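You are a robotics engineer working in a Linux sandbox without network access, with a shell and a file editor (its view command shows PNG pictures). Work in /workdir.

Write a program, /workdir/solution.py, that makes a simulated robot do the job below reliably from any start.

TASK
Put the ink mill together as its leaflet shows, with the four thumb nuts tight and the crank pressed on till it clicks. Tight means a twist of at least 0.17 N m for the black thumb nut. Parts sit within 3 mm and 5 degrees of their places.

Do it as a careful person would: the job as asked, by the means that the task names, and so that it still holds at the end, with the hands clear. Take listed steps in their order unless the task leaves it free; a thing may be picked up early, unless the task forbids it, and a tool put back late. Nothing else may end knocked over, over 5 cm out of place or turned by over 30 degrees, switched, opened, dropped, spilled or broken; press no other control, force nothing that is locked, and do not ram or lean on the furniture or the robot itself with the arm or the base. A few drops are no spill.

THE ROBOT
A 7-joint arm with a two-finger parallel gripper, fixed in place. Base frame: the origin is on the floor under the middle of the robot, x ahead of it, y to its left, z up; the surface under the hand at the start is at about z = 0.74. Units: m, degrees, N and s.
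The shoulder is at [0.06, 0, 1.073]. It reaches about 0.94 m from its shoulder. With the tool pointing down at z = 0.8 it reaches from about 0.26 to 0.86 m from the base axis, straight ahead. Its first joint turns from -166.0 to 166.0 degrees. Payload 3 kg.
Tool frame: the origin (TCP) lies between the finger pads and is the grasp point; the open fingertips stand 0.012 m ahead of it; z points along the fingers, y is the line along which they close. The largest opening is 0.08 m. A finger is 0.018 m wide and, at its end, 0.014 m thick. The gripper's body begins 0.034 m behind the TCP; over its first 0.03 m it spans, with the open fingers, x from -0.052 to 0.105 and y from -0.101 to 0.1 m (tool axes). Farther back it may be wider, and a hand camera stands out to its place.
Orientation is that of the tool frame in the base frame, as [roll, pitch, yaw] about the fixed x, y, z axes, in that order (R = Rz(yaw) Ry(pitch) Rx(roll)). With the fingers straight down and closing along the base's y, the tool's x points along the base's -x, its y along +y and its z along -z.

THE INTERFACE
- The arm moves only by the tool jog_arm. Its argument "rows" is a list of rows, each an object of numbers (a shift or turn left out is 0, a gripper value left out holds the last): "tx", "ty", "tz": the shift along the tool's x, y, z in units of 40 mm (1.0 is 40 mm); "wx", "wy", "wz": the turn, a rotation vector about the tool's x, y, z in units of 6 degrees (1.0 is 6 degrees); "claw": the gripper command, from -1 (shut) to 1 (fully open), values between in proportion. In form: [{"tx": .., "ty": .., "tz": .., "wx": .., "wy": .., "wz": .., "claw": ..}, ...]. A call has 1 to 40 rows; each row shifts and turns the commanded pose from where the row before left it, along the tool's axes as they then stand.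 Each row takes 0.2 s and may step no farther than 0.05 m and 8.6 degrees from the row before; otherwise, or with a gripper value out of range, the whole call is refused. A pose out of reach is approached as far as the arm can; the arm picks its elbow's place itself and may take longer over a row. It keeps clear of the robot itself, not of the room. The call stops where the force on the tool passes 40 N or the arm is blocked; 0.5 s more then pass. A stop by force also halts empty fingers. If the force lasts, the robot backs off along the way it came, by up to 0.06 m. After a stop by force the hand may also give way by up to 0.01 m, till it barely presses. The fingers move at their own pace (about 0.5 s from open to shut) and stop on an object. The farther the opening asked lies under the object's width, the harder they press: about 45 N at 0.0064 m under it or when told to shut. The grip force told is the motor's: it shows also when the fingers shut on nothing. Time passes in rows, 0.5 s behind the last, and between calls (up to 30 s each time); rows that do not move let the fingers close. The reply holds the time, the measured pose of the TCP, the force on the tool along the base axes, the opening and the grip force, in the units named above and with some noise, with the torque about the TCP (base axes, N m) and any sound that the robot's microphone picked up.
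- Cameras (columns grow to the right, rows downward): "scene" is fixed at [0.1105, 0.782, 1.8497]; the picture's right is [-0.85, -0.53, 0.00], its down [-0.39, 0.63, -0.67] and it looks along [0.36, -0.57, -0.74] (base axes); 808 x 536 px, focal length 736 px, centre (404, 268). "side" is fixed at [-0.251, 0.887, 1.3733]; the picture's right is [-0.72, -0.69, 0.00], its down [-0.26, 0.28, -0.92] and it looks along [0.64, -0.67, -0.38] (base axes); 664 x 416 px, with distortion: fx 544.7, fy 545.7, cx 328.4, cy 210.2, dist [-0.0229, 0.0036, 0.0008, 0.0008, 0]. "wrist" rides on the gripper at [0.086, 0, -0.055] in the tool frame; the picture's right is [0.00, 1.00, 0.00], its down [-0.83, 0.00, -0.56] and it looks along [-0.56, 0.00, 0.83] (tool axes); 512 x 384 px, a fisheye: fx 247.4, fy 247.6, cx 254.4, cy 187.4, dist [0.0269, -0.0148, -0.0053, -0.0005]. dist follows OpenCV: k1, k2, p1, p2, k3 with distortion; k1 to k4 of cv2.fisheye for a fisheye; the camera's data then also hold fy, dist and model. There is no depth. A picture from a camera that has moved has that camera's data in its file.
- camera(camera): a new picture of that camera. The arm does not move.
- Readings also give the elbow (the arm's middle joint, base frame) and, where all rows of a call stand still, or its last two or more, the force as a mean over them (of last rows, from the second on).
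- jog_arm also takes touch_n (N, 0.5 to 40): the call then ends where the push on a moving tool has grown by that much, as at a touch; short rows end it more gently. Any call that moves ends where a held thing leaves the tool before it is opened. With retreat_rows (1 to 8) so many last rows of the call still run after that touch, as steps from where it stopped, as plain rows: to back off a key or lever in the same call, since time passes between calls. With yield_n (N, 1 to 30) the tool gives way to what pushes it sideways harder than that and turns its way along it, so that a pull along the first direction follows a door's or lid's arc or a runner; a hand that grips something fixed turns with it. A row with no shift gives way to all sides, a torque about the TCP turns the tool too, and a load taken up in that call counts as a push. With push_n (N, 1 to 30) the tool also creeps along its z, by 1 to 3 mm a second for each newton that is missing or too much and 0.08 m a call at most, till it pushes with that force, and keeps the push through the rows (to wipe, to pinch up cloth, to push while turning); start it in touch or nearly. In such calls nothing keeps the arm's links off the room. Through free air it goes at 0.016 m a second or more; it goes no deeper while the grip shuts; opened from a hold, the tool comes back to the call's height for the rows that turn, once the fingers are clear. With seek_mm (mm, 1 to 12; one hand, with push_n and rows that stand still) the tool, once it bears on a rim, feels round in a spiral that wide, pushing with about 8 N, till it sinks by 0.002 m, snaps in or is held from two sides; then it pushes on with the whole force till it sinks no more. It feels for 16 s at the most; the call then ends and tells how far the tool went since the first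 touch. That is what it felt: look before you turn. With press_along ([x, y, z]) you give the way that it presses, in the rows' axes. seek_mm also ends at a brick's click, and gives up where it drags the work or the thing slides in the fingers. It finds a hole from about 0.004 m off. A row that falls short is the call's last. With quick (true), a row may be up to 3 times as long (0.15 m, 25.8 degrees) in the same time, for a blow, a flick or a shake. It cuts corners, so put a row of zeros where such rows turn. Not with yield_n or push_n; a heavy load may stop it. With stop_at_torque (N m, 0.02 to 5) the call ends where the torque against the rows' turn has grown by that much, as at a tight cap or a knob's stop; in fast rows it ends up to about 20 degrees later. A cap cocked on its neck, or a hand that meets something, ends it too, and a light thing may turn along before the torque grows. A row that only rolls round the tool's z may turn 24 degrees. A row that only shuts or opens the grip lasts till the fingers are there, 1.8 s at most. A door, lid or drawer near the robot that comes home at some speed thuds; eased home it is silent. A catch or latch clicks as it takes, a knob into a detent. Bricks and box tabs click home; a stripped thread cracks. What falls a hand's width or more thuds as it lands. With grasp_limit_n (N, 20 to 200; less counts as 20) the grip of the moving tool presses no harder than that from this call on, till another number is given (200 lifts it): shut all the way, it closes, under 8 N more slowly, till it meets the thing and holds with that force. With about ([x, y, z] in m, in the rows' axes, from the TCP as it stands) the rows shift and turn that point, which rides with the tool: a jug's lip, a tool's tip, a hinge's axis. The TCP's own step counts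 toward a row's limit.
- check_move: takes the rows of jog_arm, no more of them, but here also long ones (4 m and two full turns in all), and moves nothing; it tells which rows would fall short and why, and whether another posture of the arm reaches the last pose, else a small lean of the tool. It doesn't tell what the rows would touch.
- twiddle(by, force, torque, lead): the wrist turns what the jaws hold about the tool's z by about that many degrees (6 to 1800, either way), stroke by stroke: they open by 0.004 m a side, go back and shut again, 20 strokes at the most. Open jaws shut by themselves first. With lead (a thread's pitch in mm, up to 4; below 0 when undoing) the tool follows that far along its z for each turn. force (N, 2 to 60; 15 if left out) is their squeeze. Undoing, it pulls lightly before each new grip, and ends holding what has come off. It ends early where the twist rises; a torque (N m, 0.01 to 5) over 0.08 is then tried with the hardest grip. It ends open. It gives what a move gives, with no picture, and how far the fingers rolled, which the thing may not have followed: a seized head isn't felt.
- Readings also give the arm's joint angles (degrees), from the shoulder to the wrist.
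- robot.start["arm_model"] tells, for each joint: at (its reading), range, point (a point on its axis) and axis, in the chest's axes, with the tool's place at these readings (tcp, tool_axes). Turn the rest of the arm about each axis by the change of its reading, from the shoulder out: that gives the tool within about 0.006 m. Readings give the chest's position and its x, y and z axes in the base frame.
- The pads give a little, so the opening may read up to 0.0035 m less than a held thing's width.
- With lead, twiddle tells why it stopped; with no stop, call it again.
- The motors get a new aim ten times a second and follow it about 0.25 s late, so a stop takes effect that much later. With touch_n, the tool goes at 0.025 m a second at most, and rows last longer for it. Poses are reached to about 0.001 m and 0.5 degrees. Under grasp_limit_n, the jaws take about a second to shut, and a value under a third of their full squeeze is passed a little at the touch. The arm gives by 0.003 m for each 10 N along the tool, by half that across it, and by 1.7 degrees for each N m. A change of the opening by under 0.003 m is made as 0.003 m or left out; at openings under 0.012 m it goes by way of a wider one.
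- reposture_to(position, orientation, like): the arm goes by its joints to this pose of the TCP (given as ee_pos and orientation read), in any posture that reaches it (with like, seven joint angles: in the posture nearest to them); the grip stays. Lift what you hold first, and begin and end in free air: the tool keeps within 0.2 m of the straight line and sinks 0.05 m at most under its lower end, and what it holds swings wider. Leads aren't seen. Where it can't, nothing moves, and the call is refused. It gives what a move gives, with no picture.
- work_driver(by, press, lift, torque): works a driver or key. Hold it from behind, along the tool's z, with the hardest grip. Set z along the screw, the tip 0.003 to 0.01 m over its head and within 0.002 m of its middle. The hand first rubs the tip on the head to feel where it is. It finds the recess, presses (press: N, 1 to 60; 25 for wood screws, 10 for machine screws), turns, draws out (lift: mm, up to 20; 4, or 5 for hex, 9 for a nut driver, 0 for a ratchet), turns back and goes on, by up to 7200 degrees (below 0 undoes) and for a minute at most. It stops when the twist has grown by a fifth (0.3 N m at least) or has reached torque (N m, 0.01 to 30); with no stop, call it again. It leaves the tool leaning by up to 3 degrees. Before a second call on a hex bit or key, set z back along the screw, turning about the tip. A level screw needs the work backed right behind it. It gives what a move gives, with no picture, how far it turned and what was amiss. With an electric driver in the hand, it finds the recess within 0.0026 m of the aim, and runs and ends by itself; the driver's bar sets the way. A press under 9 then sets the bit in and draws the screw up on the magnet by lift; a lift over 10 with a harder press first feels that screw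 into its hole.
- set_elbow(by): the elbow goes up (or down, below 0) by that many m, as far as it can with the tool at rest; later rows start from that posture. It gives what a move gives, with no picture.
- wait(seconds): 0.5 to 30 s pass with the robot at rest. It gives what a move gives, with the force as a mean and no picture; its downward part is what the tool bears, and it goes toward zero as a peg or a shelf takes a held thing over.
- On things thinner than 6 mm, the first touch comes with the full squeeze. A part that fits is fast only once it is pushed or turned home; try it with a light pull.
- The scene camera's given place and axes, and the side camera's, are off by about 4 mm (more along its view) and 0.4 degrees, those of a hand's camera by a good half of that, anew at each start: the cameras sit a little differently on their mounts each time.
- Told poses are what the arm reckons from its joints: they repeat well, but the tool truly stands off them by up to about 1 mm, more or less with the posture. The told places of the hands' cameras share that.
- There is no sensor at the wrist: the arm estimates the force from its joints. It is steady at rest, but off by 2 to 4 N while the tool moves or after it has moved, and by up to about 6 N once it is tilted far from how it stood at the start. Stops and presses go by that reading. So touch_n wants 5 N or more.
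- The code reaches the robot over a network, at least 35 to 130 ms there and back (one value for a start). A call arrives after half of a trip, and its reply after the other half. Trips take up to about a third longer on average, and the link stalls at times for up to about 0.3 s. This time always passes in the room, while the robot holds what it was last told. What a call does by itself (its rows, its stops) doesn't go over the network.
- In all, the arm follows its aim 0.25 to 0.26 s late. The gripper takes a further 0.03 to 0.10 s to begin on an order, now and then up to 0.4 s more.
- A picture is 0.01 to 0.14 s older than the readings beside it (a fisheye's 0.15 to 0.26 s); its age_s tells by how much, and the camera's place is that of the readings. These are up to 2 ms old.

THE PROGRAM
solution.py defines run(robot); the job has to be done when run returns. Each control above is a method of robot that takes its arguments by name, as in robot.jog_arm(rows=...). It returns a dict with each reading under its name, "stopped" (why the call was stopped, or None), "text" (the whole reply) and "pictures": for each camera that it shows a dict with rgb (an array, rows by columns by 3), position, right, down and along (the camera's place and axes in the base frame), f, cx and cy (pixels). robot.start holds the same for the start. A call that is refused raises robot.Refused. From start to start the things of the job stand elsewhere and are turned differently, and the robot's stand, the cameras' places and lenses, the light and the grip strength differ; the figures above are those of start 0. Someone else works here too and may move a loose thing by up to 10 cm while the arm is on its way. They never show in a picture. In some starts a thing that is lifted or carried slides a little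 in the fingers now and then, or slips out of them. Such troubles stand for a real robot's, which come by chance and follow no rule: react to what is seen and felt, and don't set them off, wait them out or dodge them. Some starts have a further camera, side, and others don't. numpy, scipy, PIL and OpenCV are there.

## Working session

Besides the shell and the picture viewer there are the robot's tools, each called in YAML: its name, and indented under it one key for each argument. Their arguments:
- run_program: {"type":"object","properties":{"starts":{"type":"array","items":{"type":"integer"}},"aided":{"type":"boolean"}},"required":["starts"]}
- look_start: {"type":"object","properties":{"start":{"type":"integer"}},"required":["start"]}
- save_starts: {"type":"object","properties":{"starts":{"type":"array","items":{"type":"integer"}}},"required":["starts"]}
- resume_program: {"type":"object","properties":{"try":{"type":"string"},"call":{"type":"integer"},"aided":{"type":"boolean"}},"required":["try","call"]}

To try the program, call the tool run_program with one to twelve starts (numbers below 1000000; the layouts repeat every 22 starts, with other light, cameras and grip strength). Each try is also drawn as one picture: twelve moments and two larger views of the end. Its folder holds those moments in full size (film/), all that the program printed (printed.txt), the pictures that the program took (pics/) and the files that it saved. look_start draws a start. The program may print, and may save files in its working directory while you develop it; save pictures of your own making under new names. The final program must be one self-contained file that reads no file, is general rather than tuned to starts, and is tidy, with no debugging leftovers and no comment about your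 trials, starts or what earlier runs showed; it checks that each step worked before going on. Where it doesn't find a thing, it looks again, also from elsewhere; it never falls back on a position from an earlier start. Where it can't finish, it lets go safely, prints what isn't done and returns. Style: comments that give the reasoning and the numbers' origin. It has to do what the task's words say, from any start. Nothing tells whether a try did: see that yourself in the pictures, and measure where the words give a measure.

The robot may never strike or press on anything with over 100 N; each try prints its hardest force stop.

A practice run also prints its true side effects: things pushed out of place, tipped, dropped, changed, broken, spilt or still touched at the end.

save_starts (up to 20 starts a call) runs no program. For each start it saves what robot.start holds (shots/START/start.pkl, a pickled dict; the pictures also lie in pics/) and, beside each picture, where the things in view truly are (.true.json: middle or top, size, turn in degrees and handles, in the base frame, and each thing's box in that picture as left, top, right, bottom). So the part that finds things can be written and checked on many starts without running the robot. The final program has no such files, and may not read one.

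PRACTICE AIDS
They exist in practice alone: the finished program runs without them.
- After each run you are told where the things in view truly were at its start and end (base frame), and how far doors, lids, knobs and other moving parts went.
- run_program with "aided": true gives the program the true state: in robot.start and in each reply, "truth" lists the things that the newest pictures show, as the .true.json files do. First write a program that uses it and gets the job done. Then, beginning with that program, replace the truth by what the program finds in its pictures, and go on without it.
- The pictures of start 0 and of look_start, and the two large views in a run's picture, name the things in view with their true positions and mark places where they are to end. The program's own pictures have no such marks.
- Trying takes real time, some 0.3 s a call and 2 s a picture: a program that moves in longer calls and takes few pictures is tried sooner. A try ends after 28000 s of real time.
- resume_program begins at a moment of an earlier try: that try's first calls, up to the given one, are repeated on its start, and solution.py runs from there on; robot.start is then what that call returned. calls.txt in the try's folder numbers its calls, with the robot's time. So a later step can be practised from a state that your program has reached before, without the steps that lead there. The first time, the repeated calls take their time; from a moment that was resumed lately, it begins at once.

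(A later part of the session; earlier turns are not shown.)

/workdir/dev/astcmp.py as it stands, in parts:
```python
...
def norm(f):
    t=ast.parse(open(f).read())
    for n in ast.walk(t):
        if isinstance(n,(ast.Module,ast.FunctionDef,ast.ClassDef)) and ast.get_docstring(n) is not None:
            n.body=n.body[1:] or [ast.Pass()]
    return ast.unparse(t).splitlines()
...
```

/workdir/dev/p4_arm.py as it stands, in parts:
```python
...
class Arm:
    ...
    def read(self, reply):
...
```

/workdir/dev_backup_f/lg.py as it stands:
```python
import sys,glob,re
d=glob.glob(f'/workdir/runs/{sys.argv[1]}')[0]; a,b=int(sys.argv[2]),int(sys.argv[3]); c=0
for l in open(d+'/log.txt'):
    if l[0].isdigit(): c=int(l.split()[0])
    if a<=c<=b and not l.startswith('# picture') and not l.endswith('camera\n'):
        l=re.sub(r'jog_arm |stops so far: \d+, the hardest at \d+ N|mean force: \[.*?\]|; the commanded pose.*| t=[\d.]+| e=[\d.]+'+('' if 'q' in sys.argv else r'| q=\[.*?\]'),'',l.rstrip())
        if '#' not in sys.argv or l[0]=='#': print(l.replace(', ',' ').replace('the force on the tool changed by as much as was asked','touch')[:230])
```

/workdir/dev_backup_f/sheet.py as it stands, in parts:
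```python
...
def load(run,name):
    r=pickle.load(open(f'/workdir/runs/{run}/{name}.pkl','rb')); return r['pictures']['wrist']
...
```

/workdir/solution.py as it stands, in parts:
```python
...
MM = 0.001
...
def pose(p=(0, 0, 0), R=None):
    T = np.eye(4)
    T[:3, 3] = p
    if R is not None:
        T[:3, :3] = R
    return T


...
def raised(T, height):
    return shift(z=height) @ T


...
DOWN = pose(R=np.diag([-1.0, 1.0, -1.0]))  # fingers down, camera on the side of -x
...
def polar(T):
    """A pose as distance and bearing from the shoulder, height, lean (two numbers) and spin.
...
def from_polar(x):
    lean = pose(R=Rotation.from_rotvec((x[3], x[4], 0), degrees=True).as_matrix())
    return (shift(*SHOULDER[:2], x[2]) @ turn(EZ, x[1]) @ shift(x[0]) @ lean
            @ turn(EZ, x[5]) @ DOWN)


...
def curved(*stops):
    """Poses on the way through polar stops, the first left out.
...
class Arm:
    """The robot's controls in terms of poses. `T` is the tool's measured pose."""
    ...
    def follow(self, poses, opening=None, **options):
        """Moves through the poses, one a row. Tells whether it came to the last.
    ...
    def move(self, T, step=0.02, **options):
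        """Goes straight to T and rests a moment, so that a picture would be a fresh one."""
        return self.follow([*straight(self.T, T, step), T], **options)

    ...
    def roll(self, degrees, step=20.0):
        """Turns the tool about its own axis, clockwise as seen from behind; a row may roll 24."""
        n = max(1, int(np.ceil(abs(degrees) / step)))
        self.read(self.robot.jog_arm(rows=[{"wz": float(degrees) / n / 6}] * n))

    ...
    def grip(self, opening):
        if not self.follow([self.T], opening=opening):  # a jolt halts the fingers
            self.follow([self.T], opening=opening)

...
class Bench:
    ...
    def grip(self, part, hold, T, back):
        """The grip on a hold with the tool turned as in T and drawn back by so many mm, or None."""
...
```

```bash
cd /workdir/dev && cat x_dev.py build.py; grep -n "NUT" p2_shapes.py p5_plan.py | head -30; sed -n 415,421p ../runs/032_start98/calls.txt | cut -c1-200
```

```text
import pickle,time,os,sys
np.set_printoptions(precision=2,suppress=True,linewidth=170)
_S=dict(calls=0,pic=0,f=None)
def _w(s):
    if _S['f'] is None: _S['f']=open('log.txt','w')
    _S['f'].write(s+'\n'); _S['f'].flush()
def _fmt(a):
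    if isinstance(a,np.ndarray) and a.shape==(6,) and abs(a).max()<3.2: return '['+' '.join(f'{x:.1f}' for x in a[:3]*1000)+' | '+' '.join(f'{x:.1f}' for x in np.degrees(a[3:]))+']'
    if isinstance(a,np.ndarray): return '['+' '.join(f'{x:.3g}' for x in a.ravel())+']'
    if isinstance(a,(float,np.floating)): return f'{a:.3g}'
    if isinstance(a,(tuple,list)): return '('+' '.join(map(_fmt,a))+')'
    return str(a)
def note(*a): _w('# '+' '.join(map(_fmt,a)))
def sketch(tag,v,items,cover=()):
    sc=2; im=np.clip(cv2.resize(v.rgb,None,fx=sc,fy=sc,interpolation=cv2.INTER_CUBIC)*1.3,0,255).astype(np.uint8)
    for k,(sh,T) in enumerate(items):
        e=Edges(v,sh,T,2,[*v.cover,*cover,*items[:k]])
        if not len(e.points): continue
        for p,m,s in zip((v.project(apply(T,e.points))+0.5)*sc-0.5,e.misses(T),e.strength):
            cv2.circle(im,(int(p[0]*16),int(p[1]*16)),8,(0,255,255) if abs(m)<1 and s>6 else (255,0,0),-1,cv2.LINE_AA,4)
    name=f"s{_S['calls']:03d}{tag}"
    cv2.imwrite(name+'.jpg',im[...,::-1]); _w('# picture '+name)
class Logged:
    def __init__(s,r): s.r=r; s.start=r.start; s.Refused=r.Refused
    def __getattr__(s,n):
        def f(**k):
            rep=getattr(s.r,n)(**k); _S['calls']+=1
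            kk={a:(len(b) if a=='rows' else b) for a,b in k.items()}
            if n=='camera':
                _w(f"{_S['calls']} camera"); pickle.dump(rep['pictures'][k['camera']],open(f"c{_S['calls']:03d}.pkl",'wb'))
            elif 'ee_pos' in rep:
                extra=[l for l in rep['text'].split('\n') if l.split(':')[0] not in ('t','ee_pos','orientation','contact_force','wrist_torque','width','finger_force','joint angles','elbow','chest position','chest axes',"joints allow a turn about the tool's z of")]
                _w(f"{_S['calls']} {n} {_fmt(list(kk.items()))} t={rep['t']} p={rep['ee_pos']} F={rep['contact_force']} M={rep['wrist_torque']} w={rep['width']} g={rep['finger_force']} e={np.linalg.norm(rep['elbow']-posture(pose(rep['ee_pos'],Rotation.from_euler('xyz',rep['orientation'],degrees=True).as_matrix()))[0]):.2f} q={[round(x) for x in rep['joint angles']]} {' / '.join(extra)}")
            else: _w(f"{_S['calls']} {n} {rep['text']}")
            return rep
        return f
_K={k.name:k for k in [*WANTED,FRAME,LEAFLET]}
class _P(pickle.Pickler):
    def persistent_id(s,o): return o.name if isinstance(o,Kind) else None
class _U(pickle.Unpickler):
    def persistent_load(s,n): return _K[n]
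def store(job,n):
    b=job.bench; note('======== step',n,'call',_S['calls'],'cpu',time.process_time())
    d={k:v for k,v in vars(job).items() if k not in('robot','arm','bench','seats','hold','held','put_in')}
    bb={k:v for k,v in vars(b).items() if k not in('parts','frame','leaflet')}
    _P(open(f'state{n}.pkl','wb')).dump((n,_S['calls'],d,bb,[vars(p) for p in b.parts]))
def load_state(job,path):
    n,calls,d,bb,parts=_U(open(path,'rb')).load()
    vars(job).update(d); job.bench=b=Bench.__new__(Bench); b.edges=[]; vars(b).update(bb); b.parts=[Part(**p) for p in parts]; b.frame=b.parts[0]; b.leaflet=b.parts[1]; job.hold=None; job.tint=d.get('tint')
    return n,calls
def restore(job,steps):
    if job.robot.start['t']<0.5 or not RESUME: return False
    n,_S['calls']=load_state(job,RESUME)
    del steps[:n]
    return True
def experiment(job,steps): return False
import sys,re
parts=['p1_geom.py','p2_shapes.py','p3_find.py','p4_arm.py','p5_plan.py','p6_job.py']
s=''.join(open('/workdir/dev/'+f).read() for f in parts)
if sys.argv[1:]==['final']:
    s=''.join(l[4:].replace('  #UNDENT','') if '#UNDENT' in l else l for l in s.splitlines(True) if not l.rstrip().endswith('#DEV'))
else:
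    extra=[open(a).read() for a in sys.argv[1:] if a.endswith('.py')]; sys.argv=[a for a in sys.argv if a==sys.argv[0] or not a.endswith('.py')]
    resume=f'/workdir/runs/{sys.argv[1]}/state{sys.argv[2]}.pkl' if sys.argv[1:] else None
    s+=open('/workdir/dev/x_dev.py').read()+f'RESUME={resume!r}\n'+''.join(extra)
    if resume or extra: s=s.replace('View(robot.start["pictures"]["wrist"]).told','(View(robot.start["pictures"]["wrist"]).told if "wrist" in robot.start["pictures"] else pose())')
    if resume:
        ns={}; exec(s,ns); print('resume at call',ns['_U'](open(resume,'rb')).load()[1])
open('/workdir/solution.py','w').write(s); compile(s,'solution.py','exec')
p5_plan.py:95:        *[Seat(NUT, (j * STUD_X, k * WALL_Y, BAR_TOP), STUD_TOP - BAR_TOP, spins, proud=7, tilt=4)
p5_plan.py:275:                cost += DETOUR * (kind is NUT and skew > 12)  # its low head would be squeezed out
p5_plan.py:290:            all_round = (part.kind in (NUT, HOPPER) and not hold[0][:2].any()
p5_plan.py:315:            if seat.kind is NUT and (np.hypot(*plan.in_hand[:2, 3]) > 2.5 * MM
415 672.9 s jog_arm
416 674.3 s jog_arm
417 676.1 s jog_arm
418 677.9 s jog_arm
419 677.9 s camera
420 683.8 s jog_arm
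421 683.8 s camera
```

```bash
cd /workdir/dev && cat > drift.py <<'E'
import glob,re,sys,numpy as np
# per hard stroke: drift of the TCP
out=[]
for d in sorted(glob.glob('/workdir/runs/0[23]*_start*')):
    try: L=open(d+'/log.txt').read().split('\n')
    except: continue
    P=[];step=None
    for l in L:
        if l.startswith('# ======== step'): step=l.split()[3]
        m=re.match(r'(\d+) jog_arm \(\(rows (\d+)\).*p=\[(.*?)\].* w=([\d.]+) g=([\d.]+)',l)
        if m: P.append((int(m[1]),int(m[2]),np.array(eval(m[3])),float(m[4]),float(m[5]),'stopped' in l))
        if l.startswith('# twists 0 '):
            k=len(P)-1
            while k>0 and P[k-1][4]>22 or (k>len(P)-4): k-=1
            S=P[k:]
            dr=max(np.linalg.norm(s[2]-S[0][2]) for s in S)*1000
            out.append((dr,d[14:],step,S[0][0],len(S),l.split()[3],S[0][2][2],S[0][4]))
        if m and step in('12','13','14','15') and 'left the tool' in l: print('LEFT',d[14:],step,l[:110])
dr=np.array([o[0] for o in out]); print(len(dr),np.percentile(dr,[50,80,90,95,99]))
for o in sorted(out,reverse=True)[:25]: print('%.1f'%o[0],*o[1:])
E
python drift.py
```

```text
LEFT 020_start28 14 506 jog_arm ((rows 32)) t=834.8 p=[0.5237, 0.0531, 0.8904] F=[-1.1, -1.1, 0.8] M=[0.13, -0.08, -0.13] w=0.0 g=
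LEFT 030_start84 15 575 jog_arm ((rows 16)) t=948.9 p=[0.495, -0.0564, 0.8973] F=[-0.3, 1.7, 0.3] M=[-0.16, 0.17, -0.17] w=0.0 g=3
LEFT 030_start85 14 433 jog_arm ((rows 5)) t=715.8 p=[0.5454, 0.6146, 0.8015] F=[1.0, 0.3, -0.5] M=[-0.09, 0.22, 0.16] w=0.0 g=25.
LEFT 032_start107 15 659 jog_arm ((rows 32)) t=1160.4 p=[0.4716, 0.4491, 0.8346] F=[0.0, 0.6, 2.2] M=[-0.33, 0.39, 0.0] w=0.023 g=1
LEFT 032_start98 12 304 jog_arm ((rows 32)) t=577.3 p=[0.4679, 0.4559, 0.8346] F=[2.2, -1.2, -0.7] M=[0.22, 0.14, -0.05] w=0.0216 
LEFT 032_start98 12 415 jog_arm ((rows 1)) t=672.9 p=[0.4636, 0.4589, 0.8346] F=[-0.7, -1.3, -1.2] M=[0.34, -0.07, 0.0] w=0.0 g=23
376 [1.13578167 1.56524758 1.83575598 2.1207288  2.51393988]
22.3 020_start40 15 796 21 0.283 0.8335 29.7
21.0 032_start98 12 383 34 0.265 0.8334 31.1
3.1 032_start98 12 332 23 0.0219 0.8343 31.1
2.5 030_start86 14 616 21 0.361 0.8363 36.9
2.5 026_start63 14 651 21 0.0334 0.8355 33.6
2.5 020_start39 14 690 21 0.285 0.8349 30.3
2.5 020_start40 15 748 21 0.255 0.8336 30.1
2.4 032_start96 12 302 21 0.328 0.8356 29.0
2.4 022_start20 13 448 21 -0.0311 0.8346 38.1
2.3 032_start95 12 347 21 0.156 0.8348 33.0
2.3 029_start70 12 328 21 0.238 0.8347 34.5
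2.3 029_start77 13 411 21 0.391 0.8355 38.6
2.2 022_start47 14 613 21 0.406 0.8333 33.6
2.2 020_start28 14 592 21 0.217 0.8351 42.3
2.2 030_start81 12 315 21 0.157 0.8343 42.3
2.2 032_start89 14 653 21 0.318 0.8343 44.7
2.1 032_start107 14 555 21 0.0951 0.8344 38.2
2.1 030_start80 13 477 21 0.2 0.8348 35.9
2.1 026_start65 15 682 21 -0.107 0.8336 35.6
2.1 029_start73 12 338 21 0.196 0.8344 35.8
2.1 026_start63 15 843 21 -0.0346 0.8339 33.7
2.1 022_start20 13 400 21 -0.0118 0.8354 38.0
2.1 026_start56 13 491 21 0.136 0.8334 39.3
2.0 030_start94 13 498 21 0.186 0.8346 36.0
2.0 029_start71 14 572 21 0.215 0.8329 29.6
```

```bash
cd /workdir/dev && python lg.py 032_start107 650 665 q | cut -c1-230; python lg.py 032_start107 600 800 '#' | cut -c1-200 | head -20; python lg.py 020_start40 792 820 q | cut -c1-200; grep -n -i "nut" p1_geom.py p2_shapes.py p3_find.py | head -20
```

```text
650 ((rows 1)) p=[0.4715 0.4492 0.8364] F=[0.1 -0.2 0.1] M=[-0.01 0.1 -0.18] w=0.0292 g=0.1 q=[65 31 -18 114 15 37 81]  / 
651 ((rows 14)) p=[0.4708 0.4492 0.8366] F=[-0.3 -0.3 0.2] M=[-0.12 0.16 -0.06] w=0.0292 g=0.0 q=[18 35 31 113 -27 40 -153] 
652 ((rows 2)) p=[0.4725 0.4487 0.8348] F=[1.7 0.2 1.4] M=[0.03 0.46 -0.17] w=0.0292 g=0.2 q=[18 35 30 113 -27 39 -152] 
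653 ((rows 1)) p=[0.4721 0.4495 0.8346] F=[-0.7 -0.1 2.4] M=[0.16 0.52 -0.12] w=0.023 g=19.1 q=[18 35 30 113 -27 39 -152]  / 
654 ((rows 13)) p=[0.4715 0.4493 0.834] F=[-2.8 1.9 1.4] M=[-0.19 0.1 -0.09] w=0.023 g=18.4 q=[65 32 -18 114 16 37 80] 
655 ((rows 1)) p=[0.4724 0.4491 0.8354] F=[0.9 -0.8 1.0] M=[0.1 0.23 -0.1] w=0.0299 g=0.0 q=[65 32 -18 114 16 37 80]  / 
656 ((rows 14)) p=[0.4725 0.4488 0.8354] F=[2.3 -0.6 2.5] M=[0.11 0.51 -0.05] w=0.0299 g=0.1 q=[18 35 31 113 -27 39 -153] 
657 ((rows 2)) p=[0.4715 0.4492 0.8335] F=[0.1 -0.1 1.3] M=[0.15 0.46 0.0] w=0.0299 g=0.1 q=[18 35 30 113 -27 39 -152] 
658 ((rows 1)) p=[0.4716 0.449 0.8334] F=[0.0 -0.7 1.3] M=[0.24 0.5 0.03] w=0.0233 g=18.2 q=[18 35 30 113 -27 39 -152]  / 
659 ((rows 32)) p=[0.4716 0.4491 0.8346] F=[0.0 0.6 2.2] M=[-0.33 0.39 0.0] w=0.023 g=18.3 q=[34 31 14 114 -12 36 -66]  / stopped in row 12: the held thing left the tool
660 ((rows 1)) p=[0.4716 0.4491 0.8346] F=[0.8 0.9 1.1] M=[-0.27 0.34 0.02] w=0.0299 g=0.2 q=[34 31 14 114 -12 37 -66]  / 
661 ((rows 5)) p=[0.4716 0.4494 0.8351] F=[1.5 0.9 1.4] M=[-0.14 0.36 -0.11] w=0.0299 g=0.1 q=[16 35 32 113 -29 40 -151] 
662 ((rows 2)) p=[0.472 0.4483 0.8336] F=[1.3 -0.4 1.2] M=[0.04 0.3 0.02] w=0.0299 g=0.2 q=[16 36 32 113 -29 40 -151] 
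663 ((rows 1)) p=[0.4719 0.4483 0.8335] F=[1.3 -0.3 1.1] M=[0.05 0.31 0.0] w=0.0299 g=0.1 q=[16 36 32 113 -29 40 -151]  / 
664 ((rows 1)) p=[0.4719 0.4485 0.8336] F=[0.5 0.0 2.9] M=[-0.08 0.03 -0.11] w=0.0299 g=0.1 q=[17 35 32 113 -28 39 -146] 
665 ((rows 1)) p=[0.472 0.4483 0.8336] F=[-0.3 -0.3 1.3] M=[-0.03 0.09 -0.15] w=0.0299 g=0.1 q=[17 35 31 113 -27 39 -142] 
# identify ((0.845 0.102) (0.824 0.102) (0.839 0))
# studied thumb nut 0.845 0.102 [-0.00166 -0.000627 1]
# close look thumb nut 0.949 [1.4 1.0 0.0 | 0.0 0.0 -0.3]
# take 0.352 True 0.0234 0.037 [0.72 70.5 0.755 0 -0 140] skew 0.0165 [-0.0254 -8.16e-12 14.5]
# gripped 0.0231 [-0.1 0.2 0.0 | -0.1 -0.1 0.1]
# in hand 0.0231 0.963 [-0.3 -0.5 0.4 | -0.0 0.2 0.0]
# or slid 0.61 0.726 [-0.5 0.3 0.7 | 0.3 -2.0 0.0]
# in hand 0.0231 0.61 [0.2 0.1 0.0 | -0.0 0.0 0.0]
# frame 0.735 [-0.3 -0.2 -0.9 | -0.0 -0.0 0.1]
# felt 8.11 [0.4 -0.4 -8.1 | -0.0 0.2 0.4] [-0.6 0.3 2.7]
# sought 8.11 [0.5 -0.4 -8.1 | -0.0 -0.5 0.2] [-0.5 0.7 2.4]
# twists 0.0294 -0.066 [-0.11 -0.15 -0.16 -0.19 -0.1 -0.09 -0.02 -0.18 0.03 0.06 0.04 -0.21 -0.13 -0.12 -0.1 -0.09 -0.04 0.05 -0.13 -0.02]
# twists 0 -0.0641 [-0.01 -0.02 -0.05 -0.01 -0.11 -0.13 -0 -0.02 -0.04 -0.13 -0.12 -0.02 -0.13 -0.05 -0.07 -0.07 0.01 -0.01 -0.04 -0.11]
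# twists 0.0294 -0.107 [-0.07 0.06 -0.14 -0.07 0.06 0.03 -0.03 0.02 -0.01 -0.25 -0.09 -0.32 -0.23 -0.16 -0.17 -0.05 -0.1 -0.14 -0.02 -0.25]
# twists 0 -0.0749 [-0.29 -0.16 -0.15 -0.08 -0.22 0.03 0.01 -0.07 -0.16 -0.14 -0.23 0.07 0.04 -0.04 -0.05 0.04 -0.07 -0.1 -0.15 -0.15]
# twists 0.0294 -0.102 [-0.04 -0.07 -0.14 -0.14 -0.24 -0.16 -0.12 0.09 -0.07 -0.17 -0.1 -0.17 -0.04 -0.06 -0.12 -0.06 -0.21 -0.12 -0.05 -0.03]
792 ((rows 1)) p=[0.6015 -0.1654 0.8346] F=[-0.9 -0.8 1.1] M=[0.15 -0.09 0.05] w=0.0294 g=0.1 q=[-39 27 21 123 -17 33 -58]
# twists 0.0294 0.0371 [0.16 0.06 0.13 0.09 -0.09 -0.04 -0.05 -0.11 0.01 0.06 0.07 0.08 0.12 0.06 -0.01 0.12 0.16 0.07 0.09 0.05]
793 ((rows 1)) p=[0.6016 -0.1653 0.8346] F=[-1.0 -0.7 1.1] M=[0.17 -0.1 0.05] w=0.0294 g=0.1 q=[-39 27 21 123 -17 33 -58] 
794 ((rows 6)) p=[0.6017 -0.1652 0.8348] F=[-2.3 0.4 0.1] M=[-0.03 -0.37 -0.04] w=0.0294 g=0.0 q=[-56 32 38 122 -33 37 -148]
795 ((rows 2)) p=[0.6016 -0.165 0.8336] F=[-0.8 -1.3 0.4] M=[0.09 -0.08 0.02] w=0.0294 g=0.1 q=[-56 32 38 122 -32 37 -148]
796 ((rows 1)) p=[0.6014 -0.1657 0.8335] F=[-0.4 -3.2 0.5] M=[-0.02 0.06 0.12] w=0.023 g=29.7 q=[-56 32 38 122 -32 37 -148] 
797 ((rows 1)) p=[0.601 -0.1654 0.8335] F=[-2.7 -1.3 0.3] M=[0.22 0.03 0.5] w=0.0234 g=30.0 q=[-55 32 37 122 -32 36 -144]
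798 ((rows 1)) p=[0.6002 -0.1646 0.8332] F=[-6.1 1.4 1.1] M=[0.48 -0.23 0.67] w=0.0237 g=29.2 q=[-55 31 37 122 -30 36 -140]
799 ((rows 1)) p=[0.5992 -0.1634 0.8329] F=[-11.1 2.9 3.4] M=[0.49 -0.2 0.59] w=0.0237 g=30.3 q=[-54 31 36 122 -30 36 -136]
800 ((rows 1)) p=[0.5978 -0.1621 0.8325] F=[-11.5 6.5 1.0] M=[0.38 -0.13 0.44] w=0.0237 g=29.8 q=[-53 30 35 123 -29 36 -131]
801 ((rows 1)) p=[0.598 -0.1609 0.8328] F=[-14.0 8.3 0.7] M=[0.26 -0.12 0.49] w=0.024 g=30.1 q=[-52 30 34 123 -28 36 -126]
802 ((rows 1)) p=[0.5971 -0.1592 0.8323] F=[-16.8 12.5 3.1] M=[0.39 -0.13 0.31] w=0.023 g=29.4 q=[-51 30 33 123 -27 36 -121]
803 ((rows 1)) p=[0.5974 -0.1582 0.8324] F=[-15.5 15.0 3.2] M=[0.63 -0.27 0.57] w=0.0227 g=29.8 q=[-50 29 33 123 -26 35 -118]
804 ((rows 1)) p=[0.5976 -0.157 0.8322] F=[-17.4 16.1 3.1] M=[0.67 -0.45 0.49] w=0.0227 g=30.2 q=[-49 29 32 123 -25 35 -114]
805 ((rows 1)) p=[0.5982 -0.1554 0.8324] F=[-13.6 20.2 3.9] M=[0.21 -0.29 0.26] w=0.0221 g=30.0 q=[-48 29 31 124 -24 34 -108]
806 ((rows 1)) p=[0.5989 -0.1545 0.8324] F=[-13.6 22.0 5.0] M=[0.25 -0.39 0.33] w=0.0214 g=30.1 q=[-47 28 30 124 -23 34 -104]
807 ((rows 1)) p=[0.5994 -0.1536 0.8325] F=[-10.3 23.1 3.7] M=[0.48 -0.29 0.52] w=0.0214 g=30.3 q=[-46 28 29 124 -22 34 -100]
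808 ((rows 1)) p=[0.6007 -0.152 0.8323] F=[-6.2 24.2 1.3] M=[0.19 -0.37 0.18] w=0.0198 g=30.4 q=[-46 28 29 124 -23 34 -94]
809 ((rows 1)) p=[0.602 -0.1509 0.8322] F=[-2.5 27.4 1.1] M=[0.24 -0.2 0.42] w=0.0189 g=30.0 q=[-45 28 28 124 -22 34 -90]
810 ((rows 1)) p=[0.603 -0.1502 0.8321] F=[-2.3 28.9 0.0] M=[0.38 -0.45 0.56] w=0.0179 g=29.3 q=[-44 28 28 124 -21 33 -85]
811 ((rows 1)) p=[0.6051 -0.148 0.8325] F=[6.0 32.5 0.1] M=[0.16 -0.32 0.23] w=0.0128 g=30.1 q=[-43 28 26 123 -21 33 -80]
812 ((rows 1)) p=[0.6075 -0.1473 0.833] F=[12.2 32.0 -2.1] M=[-0.09 -0.5 -0.08] w=0.0096 g=29.6 q=[-41 28 25 123 -20 33 -75]
813 ((rows 1)) p=[0.608 -0.146 0.8335] F=[0.2 2.6 -0.4] M=[0.05 -0.14 0.04] w=0.0 g=20.4 q=[-40 27 24 124 -19 32 -71]  / stopped in row 1: the force on the tool passed its limit at 41 N (the readings 
814 ((rows 1)) p=[0.6081 -0.146 0.833] F=[-0.3 1.1 -0.8] M=[0.14 -0.18 0.02] w=0.0 g=20.9 q=[-39 27 23 124 -18 32 -66] 
815 ((rows 1)) p=[0.6088 -0.1456 0.8334] F=[1.3 3.1 0.2] M=[0.07 -0.28 0.06] w=0.0 g=20.5 q=[-38 27 23 124 -17 32 -62] 
816 ((rows 1)) p=[0.6092 -0.1448 0.8335] F=[0.8 1.4 -0.1] M=[0.08 -0.25 0.04] w=0.0 g=21.0 q=[-37 27 22 123 -17 32 -58] 
# twists 0 0.283 [0.5 0.67 0.6 0.44 0.49 0.32 0.58 0.5 0.27 0.34 0.53 0.19 0.42 0.57 0.23 -0.08 0.04 0.02 0.06 0.04]
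817 ((rows 1)) p=[0.6052 -0.1382 0.833] F=[-14.2 14.3 3.5] M=[0.15 -0.06 0.03] w=0.0259 g=0.1 q=[-37 27 22 124 -16 32 -58]  / 
818 ((rows 6)) p=[0.6071 -0.1463 0.8789] F=[-1.3 -1.1 -0.3] M=[0.08 -0.08 -0.02] w=0.0291 g=0.0 q=[-39 21 24 124 -13 37 -60] 
# frame 0.488 [0.5 0.5 -0.1 | 0.0 0.0 -0.0]
# seated 0.832 1.2 (0.977 1) [-0.9 -1.1 1.2 | 0.0 -0.3 0.0]
# ======== step 16 call 819 cpu 111
820 ((rows 11)) p=[0.7419 -0.0153 0.8271] F=[-0.8 -0.6 1.7] M=[0.14 -0.15 -0.01] w=0.056 g=0.1 q=[-24 45 26 95 -25 46 -77] 
p2_shapes.py:21:    """A base with two slotted walls, four studs for the nuts and two pegs for the guard."""
p2_shapes.py:96:def nut_shape():
p3_find.py:538:NUT = Kind("thumb nut", nut_shape(), ["black", "brass"], 0,
p3_find.py:550:WANTED = {DISH: 1, BLOCK: 6, ROLLER: 2, DRIVE: 1, BAR: 2, NUT: 4, HOPPER: 1, GUARD: 1, CRANK: 1}
```

```bash
cd /workdir/dev && sed -n 94,108p p2_shapes.py; sed -n 536,542p p3_find.py; cat > t.py <<'E'
import glob,re,sys,numpy as np
out=[]
for d in sorted(glob.glob('/workdir/runs/0[23]*_start*')):
    try: L=open(d+'/log.txt').read().split('\n')
    except: continue
    step=None;tw=None;n=0
    for l in L:
        if l.startswith('# ======== step'): step=l.split()[3]; tw=None;n=0
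        if l.startswith('# twists 0 '): tw=float(l.split()[3]); n+=1
        if l.startswith('# seated') and tw is not None:
            out.append((float(l.split()[3]),d[14:],step,tw,n)); tw=None
o=np.array([x[0] for x in out]); print(len(o),np.percentile(o,[1,10,50,90,99]))
print(np.bincount([x[4] for x in out]))
for x in sorted(out,reverse=True)[:14]: print(x)
E
python t.py; python lg.py 032_start107 600 800 '#' | cut -c1-60 | sed -n 12,30p
```

```text
def nut_shape():
    """A knurled head on a brass boss."""
    s = Shape(1.0, "black")
    s.rod((0, 0, 6), (0, 0, 16), 11.7)
    s.arc((0, 0, 16), EX, EY, 3.3)
    s.colour = "brass"
    s.rod((0, 0, 0), (0, 0, 6), 6, rims=(0,))
    return s.done()


def hopper_shape():
    """A funnel on a strap with two holes."""
    s = Shape(1.5, "copper")
    ((0, 0, 15.5), EY, 14), *[((k * 42, 0, 14), EY, 14) for k in SIDES],
    *[((0, 0, z), EX, 41.6) for z in (25.5, 21)], ((0, 0, 6), EZ, 12)])
NUT = Kind("thumb nut", nut_shape(), ["black", "brass"], 0,
           (pose(), UPSIDE_DOWN, ON_SIDE, turn(EX, 46.5)),
           holds=[*round_holds(14.5, 23.4), ((0, 0, 8), EZ, 16)])
HOPPER = Kind("hopper", hopper_shape(), ["copper"], 180, (pose(), turn(EY, 68), UPSIDE_DOWN),
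              holds=round_holds(33, 44) + [((0, k * 45, 12), EX, 26) for k in SIDES])
283 [-0.18162  0.2706   0.786    1.318    1.7818 ]
[  0 202  72   7   1   1]
(2.54, '029_start77', '15', 0.349, 1)
(1.8, '026_start65', '15', 0.0834, 2)
(1.79, '020_start41', '13', 0.219, 1)
(1.78, '030_start78', '14', 0.129, 2)
(1.77, '029_start76', '15', 0.238, 2)
(1.73, '032_start96', '15', 0.344, 1)
(1.69, '029_start69', '15', 0.274, 1)
(1.69, '020_start30', '15', 0.167, 2)
(1.67, '022_start49', '13', 0.273, 2)
(1.6, '026_start59', '13', 0.128, 1)
(1.57, '032_start95', '13', 0.167, 1)
(1.54, '029_start71', '15', 0.238, 2)
(1.54, '026_start61', '13', 0.129, 1)
(1.53, '020_start25', '15', 0.278, 1)
# twists 0.0294 -0.066 [-0.11 -0.15 -0.16 -0.19 -0.1 -0.09 -
# twists 0 -0.0641 [-0.01 -0.02 -0.05 -0.01 -0.11 -0.13 -0 -
# twists 0.0294 -0.107 [-0.07 0.06 -0.14 -0.07 0.06 0.03 -0.
# twists 0 -0.0749 [-0.29 -0.16 -0.15 -0.08 -0.22 0.03 0.01 
# twists 0.0294 -0.102 [-0.04 -0.07 -0.14 -0.14 -0.24 -0.16 
```

```bash
cd /workdir/dev && cat > e_nut.py <<'E'
def run(robot):
    arm = Arm(robot)
    def truth(tag):
        r = robot.camera(camera="wrist")
        for t in r.get("truth", []):
            if "nut" in str(t.get("name", t)) and abs(np.array(t.get("middle", t.get("top")))[:2] - (0.476, 0.442)).max() < 0.01: print(tag, t)
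    truth("after")
    P = pose((0.4764, 0.4421, 0.8345)) @ DOWN
    x = polar(P)
    def over(spin, dz=0): return from_polar((*x[:2], x[2] + dz, 0, 0, spin))
    arm.follow(curved(polar(arm.T), polar(over(160, 0.045))), opening=0.0294)
    for k in range(4):
        arm.move(over(160, 0.045)); truth(f"before {k}")
        arm.move(over(160), 0.01); arm.grip(0); c = arm.T[:3, 3]; tw = []
        for _ in range(16):
            arm.roll(5); tw.append(arm.twist)
            if np.linalg.norm(arm.T[:3, 3] - c) > 3 * MM: break
        print(np.round(tw, 2), np.mean(tw), (arm.T[:3, 3] - c) / MM, arm.width)
        arm.grip(0.0294); arm.move(raised(arm.T, 0.045), 0.01)
    arm.move(over(160, 0.045)); truth("end")
E
python build.py e_nut.py && tail -5 ../solution.py
```

```text
            arm.roll(5); tw.append(arm.twist)
            if np.linalg.norm(arm.T[:3, 3] - c) > 3 * MM: break
        print(np.round(tw, 2), np.mean(tw), (arm.T[:3, 3] - c) / MM, arm.width)
        arm.grip(0.0294); arm.move(raised(arm.T, 0.045), 0.01)
    arm.move(over(160, 0.045)); truth("end")
```

resume_program:
  try: "032_start98"
  call: 418
  aided: true

```text
start 98: the program crashed; ended at 678 s after 1 calls; force stops 8, the hardest at 55 N; side effects: none; picture: runs/033_start98/film.png
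truly, at the start (base frame, m): blue catch dish middle [0.381, 0.287, 0.748], turned -178.0 degrees; brass bearing block middle [0.517, 0.361, 0.751], turned 105.0 degrees; brass bearing block middle [0.31, 0.836, 0.751], turned -62.0 degrees; brass bearing block middle [0.264, 0.553, 0.751], turned -25.0 degrees; brass bearing block middle [0.32, 0.495, 0.751], turned 125.0 degrees; brass bearing block middle [0.292, 0.372, 0.751], turned -58.0 degrees; brass bearing block middle [0.162, 0.711, 0.751], turned -58.0 degrees; white roller middle [0.62, 0.391, 0.764], turned -124.0 degrees; white roller middle [0.691, 0.493, 0.764], turned -124.0 degrees; grey drive roller middle [0.66, 0.435, 0.764], turned 55.0 degrees; cap bar middle [0.294, 0.642, 0.751], turned -46.0 degrees; cap bar middle [0.12, 0.802, 0.751], turned 150.0 degrees; copper hopper middle [0.489, 0.697, 0.758], turned -44.0 degrees; red gear guard middle [0.83, 0.411, 0.777], turned -24.0 degrees; black thumb nut middle [0.18, 0.647, 0.748], turned 26.0 degrees; black thumb nut middle [0.348, 0.744, 0.748], turned -131.0 degrees
truly, at the end (base frame, m): blue catch dish middle [0.46, 0.503, 0.76], turned -46.0 degrees; brass bearing block middle [0.447, 0.566, 0.797], turned 135.0 degrees; brass bearing block middle [0.421, 0.54, 0.797], turned 135.0 degrees; brass bearing block middle [0.524, 0.49, 0.797], turned 135.0 degrees; brass bearing block middle [0.474, 0.592, 0.797], turned -45.0 degrees; brass bearing block middle [0.55, 0.516, 0.797], turned 135.0 degrees; brass bearing block middle [0.498, 0.464, 0.797], turned 135.0 degrees; white roller middle [0.508, 0.558, 0.802], turned -135.0 degrees; white roller middle [0.454, 0.506, 0.802], turned -135.0 degrees; grey drive roller middle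 [0.486, 0.528, 0.802], turned -135.0 degrees; cap bar middle [0.524, 0.49, 0.819], turned -45.0 degrees; cap bar middle [0.447, 0.566, 0.819], turned 135.0 degrees; copper hopper middle [0.489, 0.697, 0.758], turned -44.0 degrees; red gear guard middle [0.83, 0.411, 0.777], turned -24.0 degrees; black thumb nut middle [0.477, 0.443, 0.83], turned 83.0 degrees; black thumb nut middle [0.348, 0.744, 0.748], turned -131.0 degrees
Traceback (most recent call last):
  File "solution.py", line 2443, in run
    truth("after")
    ~~~~~^^^^^^^^^
  File "solution.py", line 2442, in truth
    if "nut" in str(t.get("name", t)) and abs(np.array(t.get("middle", t.get("top")))[:2] - (0.476, 0.442)).max() < 0.01: print(tag, t)
                                              ~~~~~~~~~~~~~~~~~~~~~~~~~~~~~~~~~~~~~~~^^^^
IndexError: too many indices for array: array is 0-dimensional, but 1 were indexed
```

```bash
cd /workdir/dev && python - <<'E'
import json,glob
f=sorted(glob.glob('/workdir/shots/*/pics/*scene.true.json')+glob.glob('/workdir/shots/*/*scene*.true.json'))[0]
d=json.load(open(f)); print(f,type(d)); print((d if isinstance(d,list) else list(d.items()))[-3:])
E
sed -i 's/if "nut" in str(t.get("name", t)) and abs.*: print(tag, t)/if "nut" in str(t) and "0.47" in str(t): print(tag, t)/' e_nut.py; python build.py e_nut.py
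```

```text
/workdir/shots/0/pics/000_scene.true.json <class 'dict'>
[('time_s', 0.0), ('things', [{'name': 'blue catch dish', 'centre': [0.429, -0.026, 0.748], 'size': [0.08, 0.054, 0.016], 'yaw': 94.0, 'tilt': 0, 'foot_top_z': [0.74, 0.756], 'box': [466, 308, 507, 349]}, {'name': 'brass bearing block', 'centre': [0.57, 0.304, 0.751], 'size': [0.015, 0.026, 0.022], 'yaw': 136.0, 'tilt': 0, 'foot_top_z': [0.74, 0.762], 'box': [315, 414, 332, 431]}, {'name': 'brass bearing block', 'centre': [0.548, 0.218, 0.751], 'size': [0.015, 0.026, 0.022], 'yaw': -97.0, 'tilt': 0, 'foot_top_z': [0.74, 0.762], 'box': [354, 382, 371, 402]}, {'name': 'brass bearing block', 'centre': [0.805, 0.072, 0.751], 'size': [0.015, 0.026, 0.022], 'yaw': -39.0, 'tilt': 0, 'foot_top_z': [0.74, 0.762], 'box': [290, 274, 305, 289]}, {'name': 'brass bearing block', 'centre': [0.804, -0.085, 0.751], 'size': [0.015, 0.026, 0.022], 'yaw': -58.0, 'tilt': 0, 'foot_top_z': [0.74, 0.762], 'box': [336, 229, 349, 241]}, {'name': 'brass bearing block', 'centre': [0.712, 0.382, 0.751], 'size': [0.015, 0.026, 0.022], 'yaw': 174.0, 'tilt': 0, 'foot_top_z': [0.74, 0.762], 'box': [220, 407, 239, 429]}, {'name': 'brass bearing block', 'centre': [0.503, 0.331, 0.751], 'size': [0.015, 0.026, 0.022], 'yaw': -12.0, 'tilt': 0, 'foot_top_z': [0.74, 0.762], 'box': [338, 443, 356, 464]}, {'name': 'white roller', 'centre': [0.679, -0.223, 0.764], 'size': [0.036, 0.036, 0.15], 'yaw': 180.0, 'tilt': 90, 'foot_top_z': [0.745, 0.783], 'box': [401, 192, 446, 241]}, {'name': 'white roller', 'centre': [0.803, -0.225, 0.764], 'size': [0.036, 0.036, 0.15], 'yaw': 180.0, 'tilt': 90, 'foot_top_z': [0.745, 0.783], 'box': [353, 172, 399, 219]}, {'name': 'grey drive roller', 'centre': [0.739, -0.232, 0.764], 'size': [0.036, 0.036, 0.165], 'yaw':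 -1.0, 'tilt': 90, 'foot_top_z': [0.745, 0.783], 'box': [378, 179, 426, 230]}, {'name': 'cap bar', 'centre': [0.432, 0.198, 0.751], 'size': [0.014, 0.15, 0.022], 'yaw': 50.0, 'tilt': 0, 'foot_top_z': [0.74, 0.762], 'box': [408, 378, 444, 456]}, {'name': 'cap bar', 'centre': [0.763, 0.221, 0.751], 'size': [0.014, 0.15, 0.022], 'yaw': -35.0, 'tilt': 0, 'foot_top_z': [0.74, 0.762], 'box': [226, 326, 306, 360]}, {'name': 'copper hopper', 'centre': [0.905, 0.253, 0.758], 'size': [0.122, 0.042, 0.036], 'yaw': 4.0, 'tilt': 0, 'foot_top_z': [0.74, 0.776], 'box': [169, 304, 228, 341]}, {'name': 'red gear guard', 'centre': [0.706, -0.366, 0.777], 'size': [0.016, 0.146, 0.075], 'yaw': -92.0, 'tilt': 0, 'foot_top_z': [0.74, 0.815], 'box': [420, 142, 480, 194]}, {'name': 'black thumb nut', 'centre': [0.612, 0.143, 0.748], 'size': [0.024, 0.024, 0.016], 'yaw': -144.0, 'tilt': 0, 'foot_top_z': [0.74, 0.756], 'box': [350, 340, 363, 354]}, {'name': 'black thumb nut', 'centre': [0.803, 0.342, 0.748], 'size': [0.024, 0.024, 0.016], 'yaw': -76.0, 'tilt': 0, 'foot_top_z': [0.74, 0.756], 'box': [199, 371, 213, 386]}])]
```

resume_program:
  try: "032_start98"
  call: 418
  aided: true

```text
start 98: the program ran to its end; ended at 769 s after 92 calls; force stops 0; side effects: none; picture: runs/034_start98/film.png
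truly, at the start (base frame, m): blue catch dish middle [0.381, 0.287, 0.748], turned -178.0 degrees; brass bearing block middle [0.517, 0.361, 0.751], turned 105.0 degrees; brass bearing block middle [0.31, 0.836, 0.751], turned -62.0 degrees; brass bearing block middle [0.264, 0.553, 0.751], turned -25.0 degrees; brass bearing block middle [0.32, 0.495, 0.751], turned 125.0 degrees; brass bearing block middle [0.292, 0.372, 0.751], turned -58.0 degrees; brass bearing block middle [0.162, 0.711, 0.751], turned -58.0 degrees; white roller middle [0.62, 0.391, 0.764], turned -124.0 degrees; white roller middle [0.691, 0.493, 0.764], turned -124.0 degrees; grey drive roller middle [0.66, 0.435, 0.764], turned 55.0 degrees; cap bar middle [0.294, 0.642, 0.751], turned -46.0 degrees; cap bar middle [0.12, 0.802, 0.751], turned 150.0 degrees; copper hopper middle [0.489, 0.697, 0.758], turned -44.0 degrees; red gear guard middle [0.83, 0.411, 0.777], turned -24.0 degrees; black thumb nut middle [0.18, 0.647, 0.748], turned 26.0 degrees; black thumb nut middle [0.348, 0.744, 0.748], turned -131.0 degrees
truly, at the end (base frame, m): blue catch dish middle [0.46, 0.503, 0.76], turned -46.0 degrees; brass bearing block middle [0.447, 0.566, 0.797], turned 135.0 degrees; brass bearing block middle [0.421, 0.54, 0.797], turned 135.0 degrees; brass bearing block middle [0.524, 0.49, 0.797], turned 135.0 degrees; brass bearing block middle [0.474, 0.592, 0.797], turned -45.0 degrees; brass bearing block middle [0.55, 0.516, 0.797], turned 135.0 degrees; brass bearing block middle [0.498, 0.464, 0.797], turned 135.0 degrees; white roller middle [0.508, 0.558, 0.802], turned -135.0 degrees; white roller middle [0.454, 0.506, 0.802], turned -135.0 degrees; grey drive roller middle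 [0.486, 0.528, 0.802], turned -135.0 degrees; cap bar middle [0.525, 0.49, 0.819], turned -45.0 degrees; cap bar middle [0.447, 0.566, 0.819], turned 135.0 degrees; copper hopper middle [0.489, 0.697, 0.758], turned -44.0 degrees; red gear guard middle [0.83, 0.411, 0.777], turned -24.0 degrees; black thumb nut middle [0.477, 0.443, 0.829], turned -150.0 degrees; black thumb nut middle [0.348, 0.744, 0.748], turned -131.0 degrees
after {'name': 'black thumb nut', 'centre': [0.477, 0.443, 0.83], 'size': [0.024, 0.024, 0.016], 'yaw': 83.0, 'tilt': 0, 'foot_top_z': [0.822, 0.838]}
before 0 {'name': 'black thumb nut', 'centre': [0.477, 0.443, 0.83], 'size': [0.024, 0.024, 0.016], 'yaw': 83.0, 'tilt': 0, 'foot_top_z': [0.822, 0.838]}
[ 0.   -0.02 -0.08 -0.1  -0.    0.02  0.05  0.05  0.07 -0.02  0.02 -0.02  0.04 -0.05 -0.04  0.02] -0.0038069796112412653 [0.2 2.1 0. ] 0.023
before 1 {'name': 'black thumb nut', 'centre': [0.477, 0.443, 0.83], 'size': [0.024, 0.024, 0.016], 'yaw': 3.0, 'tilt': 0, 'foot_top_z': [0.822, 0.838]}
[-0.03 -0.03  0.06 -0.14 -0.04 -0.   -0.04 -0.03 -0.    0.03 -0.15 -0.1  -0.1  -0.05 -0.06 -0.07] -0.047303313974188674 [ 0.5  2.1 -0.1] 0.023
before 2 {'name': 'black thumb nut', 'centre': [0.477, 0.443, 0.829], 'size': [0.024, 0.024, 0.016], 'yaw': -77.0, 'tilt': 0, 'foot_top_z': [0.821, 0.837]}
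[ 0.01 -0.01  0.13  0.07  0.15  0.05 -0.03  0.1   0.28  0.14  0.08  0.19  0.4   0.32  0.04  0.13] 0.12998864690091175 [1.1 2.  0. ] 0.023
before 3 {'name': 'black thumb nut', 'centre': [0.477, 0.443, 0.829], 'size': [0.024, 0.024, 0.016], 'yaw': -147.0, 'tilt': 0, 'foot_top_z': [0.821, 0.837]}
[0.12 0.34 0.4  0.31 0.23 0.26 0.05 0.13 0.33 0.18 0.16 0.24 0.02 0.1  0.32 0.17] 0.2084246550383763 [1.7 0.8 0.1] 0.023
end {'name': 'black thumb nut', 'centre': [0.477, 0.443, 0.829], 'size': [0.024, 0.024, 0.016], 'yaw': -150.0, 'tilt': 0, 'foot_top_z': [0.821, 0.837]}
```

```bash
cd /workdir/dev && grep -n "BAR_TOP\|STUD_TOP\|TABLE_Z =" p*.py | head -20; sed -n 1,95p p2_shapes.py
```

```text
p2_shapes.py:9:BASE_TOP, SLOT_FLOOR, WALL_TOP, STUD_TOP = 12, 46, 68, 89
p2_shapes.py:11:BAR_TOP = WALL_TOP + BAR_HEIGHT
p2_shapes.py:36:            s.rod((j * STUD_X, k * WALL_Y, top), (j * STUD_X, k * WALL_Y, STUD_TOP - 1), 2.9)
p3_find.py:5:TABLE_Z = 0.74  # by the task, as is the shoulder's place
p5_plan.py:92:        Seat(BAR, (0, -WALL_Y, WALL_TOP), STUD_TOP - WALL_TOP),
p5_plan.py:94:        Seat(BAR, (0, WALL_Y, WALL_TOP), STUD_TOP - WALL_TOP, short=10.5),
p5_plan.py:95:        *[Seat(NUT, (j * STUD_X, k * WALL_Y, BAR_TOP), STUD_TOP - BAR_TOP, spins, proud=7, tilt=4)
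p5_plan.py:97:        Seat(HOPPER, (PITCH / 2, 0, BAR_TOP), 10),


# ---------------------------------------------------------------- the mill
# Measures are in mm, taken from close pictures of the parts. The mill's axes:
# x from the dish to the back, y toward the gears, z up; the origin lies on the
# table amid the four studs. Each part is drawn turned as it sits in the mill.

WALL_Y, STUD_X, PITCH = 54, 66, 37  # the walls' middles, the studs, slot to slot
BASE_TOP, SLOT_FLOOR, WALL_TOP, STUD_TOP = 12, 46, 68, 89
AXLE_Z, BAR_HEIGHT, GUARD_Y = 61.7, 12, 78
BAR_TOP = WALL_TOP + BAR_HEIGHT
SIDES = (-1, 1)


def span(side, a, b):
    """The range from a to b, mirrored to that side."""
    return sorted((side * a, side * b))


def frame_shape():
    """A base with two slotted walls, four studs for the nuts and two pegs for the guard."""
    s = Shape(2.0, "green")
    base, floor, top = BASE_TOP - 2, SLOT_FLOOR - 1, WALL_TOP - 1  # rounded edges look lower
    s.box((-81.5, 81.5), (-65.6, 91.3), (0, base))
    for k in SIDES:
        wall = span(k, WALL_Y - 3.9, WALL_Y + 3.9)
        s.box((-57.4, 57.4), wall, (base, floor))
        for j in SIDES:
            s.box(span(j, 9.4, PITCH - 9.4), wall, (floor, top))
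            s.box(span(j, PITCH + 9.4, 57.4), wall, (floor, top))
            s.box(span(j, 57.4, 74.6), span(k, WALL_Y - 6.7, WALL_Y + 6.7), (base, top))
    s.colour = None
    for k in SIDES:
        s.rod((k * STUD_X, GUARD_Y, base), (k * STUD_X, GUARD_Y, 30.5), 2, rims=(1,))
        for j in SIDES:
            s.rod((j * STUD_X, k * WALL_Y, top), (j * STUD_X, k * WALL_Y, STUD_TOP - 1), 2.9)
            s.arc((j * 75, k * 30, 11.2), EX, EY, 3.8)  # the heads of the screws in the base
    return s.done()


def dish_shape():
    """A tray with rounded corners. Its edges are the rim's two lips and the foot."""
    s = Shape(1.5, "blue")
    for s.lip, x, y, r, z in ((1, 26.9, 39.5, 8.6, 15.2), (-1, 24.3, 36.9, 5.8, 14.8),
                              (-1, 26.5, 39, 7.9, 1.8)):
        for j in SIDES:
            s.line((j * x, r - y, z), (j * x, y - r, z))
            s.line((r - x, j * y, z), (x - r, j * y, z))
            for k in SIDES:
                s.arc((j * (x - r), k * (y - r), z), j * EX, k * EY, r, 0, 90)
    s.hull([(j * (x - a), k * (y - b), z) for j in SIDES for k in SIDES
            for x, y, z in ((26.9, 39.5, 14.8), (26.2, 38.7, 0))
            for a, b in ((0, 8), (2.4, 2.4), (8, 0))])
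    return s.done()


def block_shape():
    """An open bearing for the axle, with cheeks that reach round the wall."""
    s = Shape(1.0, "brass")
    s.box((-6.5, 6.5), (-7.4, 7.4), (0, 10.7), edges=False)
    for j in SIDES:
        s.box(span(j, 6.5, 8.7), (-7.4, 7.4), (1.4, 22))  # the lower edges are chamfered
        s.line((-6.5, j * 7.4, 0), (6.5, j * 7.4, 0))
        s.arc((0, j * 7.4, 16.3), EX, EZ, 5.3, 180, 360)
        for k in SIDES:
            s.box(span(j, 8.7, 12.9), span(k, 4.4, 7.4), (0.9, 22))
    return s.done()


def roller_shape(drive):
    """Drum, gear, axle and collars; the drive roller also has a stub for the crank."""
    s = Shape(1.5, "dull" if drive else "white")
    s.rod((0, -27.5, 0), (0, 27.5, 0), 18.2)
    s.colour = "brown"
    s.rod((0, 72.2, 0), (0, 80.2, 0), 18.4)
    s.colour = None
    s.rod((0, -68, 0), (0, 72.2, 0), 4.9, rims=(0,))
    for k in SIDES:
        s.rod((0, k * 42.1, 0), (0, k * 44.6, 0), 8)
    if drive:
        s.rod((0, -83, 0), (0, -68, 0), 3.8, rims=(0,))
    return s.done()


def bar_shape():
    """A bar with two holes for the studs and two pins for the hopper."""
    s = Shape(2.0, "shiny")
    s.box((-75, 75), (-6.8, 6.8), (0, BAR_HEIGHT + 0.2))
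    s.colour, s.spacing = None, 0.7 * MM  # only the pins and the holes tell which side is up
    for k in SIDES:
        s.arc((k * STUD_X, 0, BAR_HEIGHT + 0.2), EX, EY, 3.45)
        s.rod((k * PITCH / 2, 0, BAR_HEIGHT), (k * PITCH / 2, 0, 22), 2.3, rims=(0,))
    return s.done()
```

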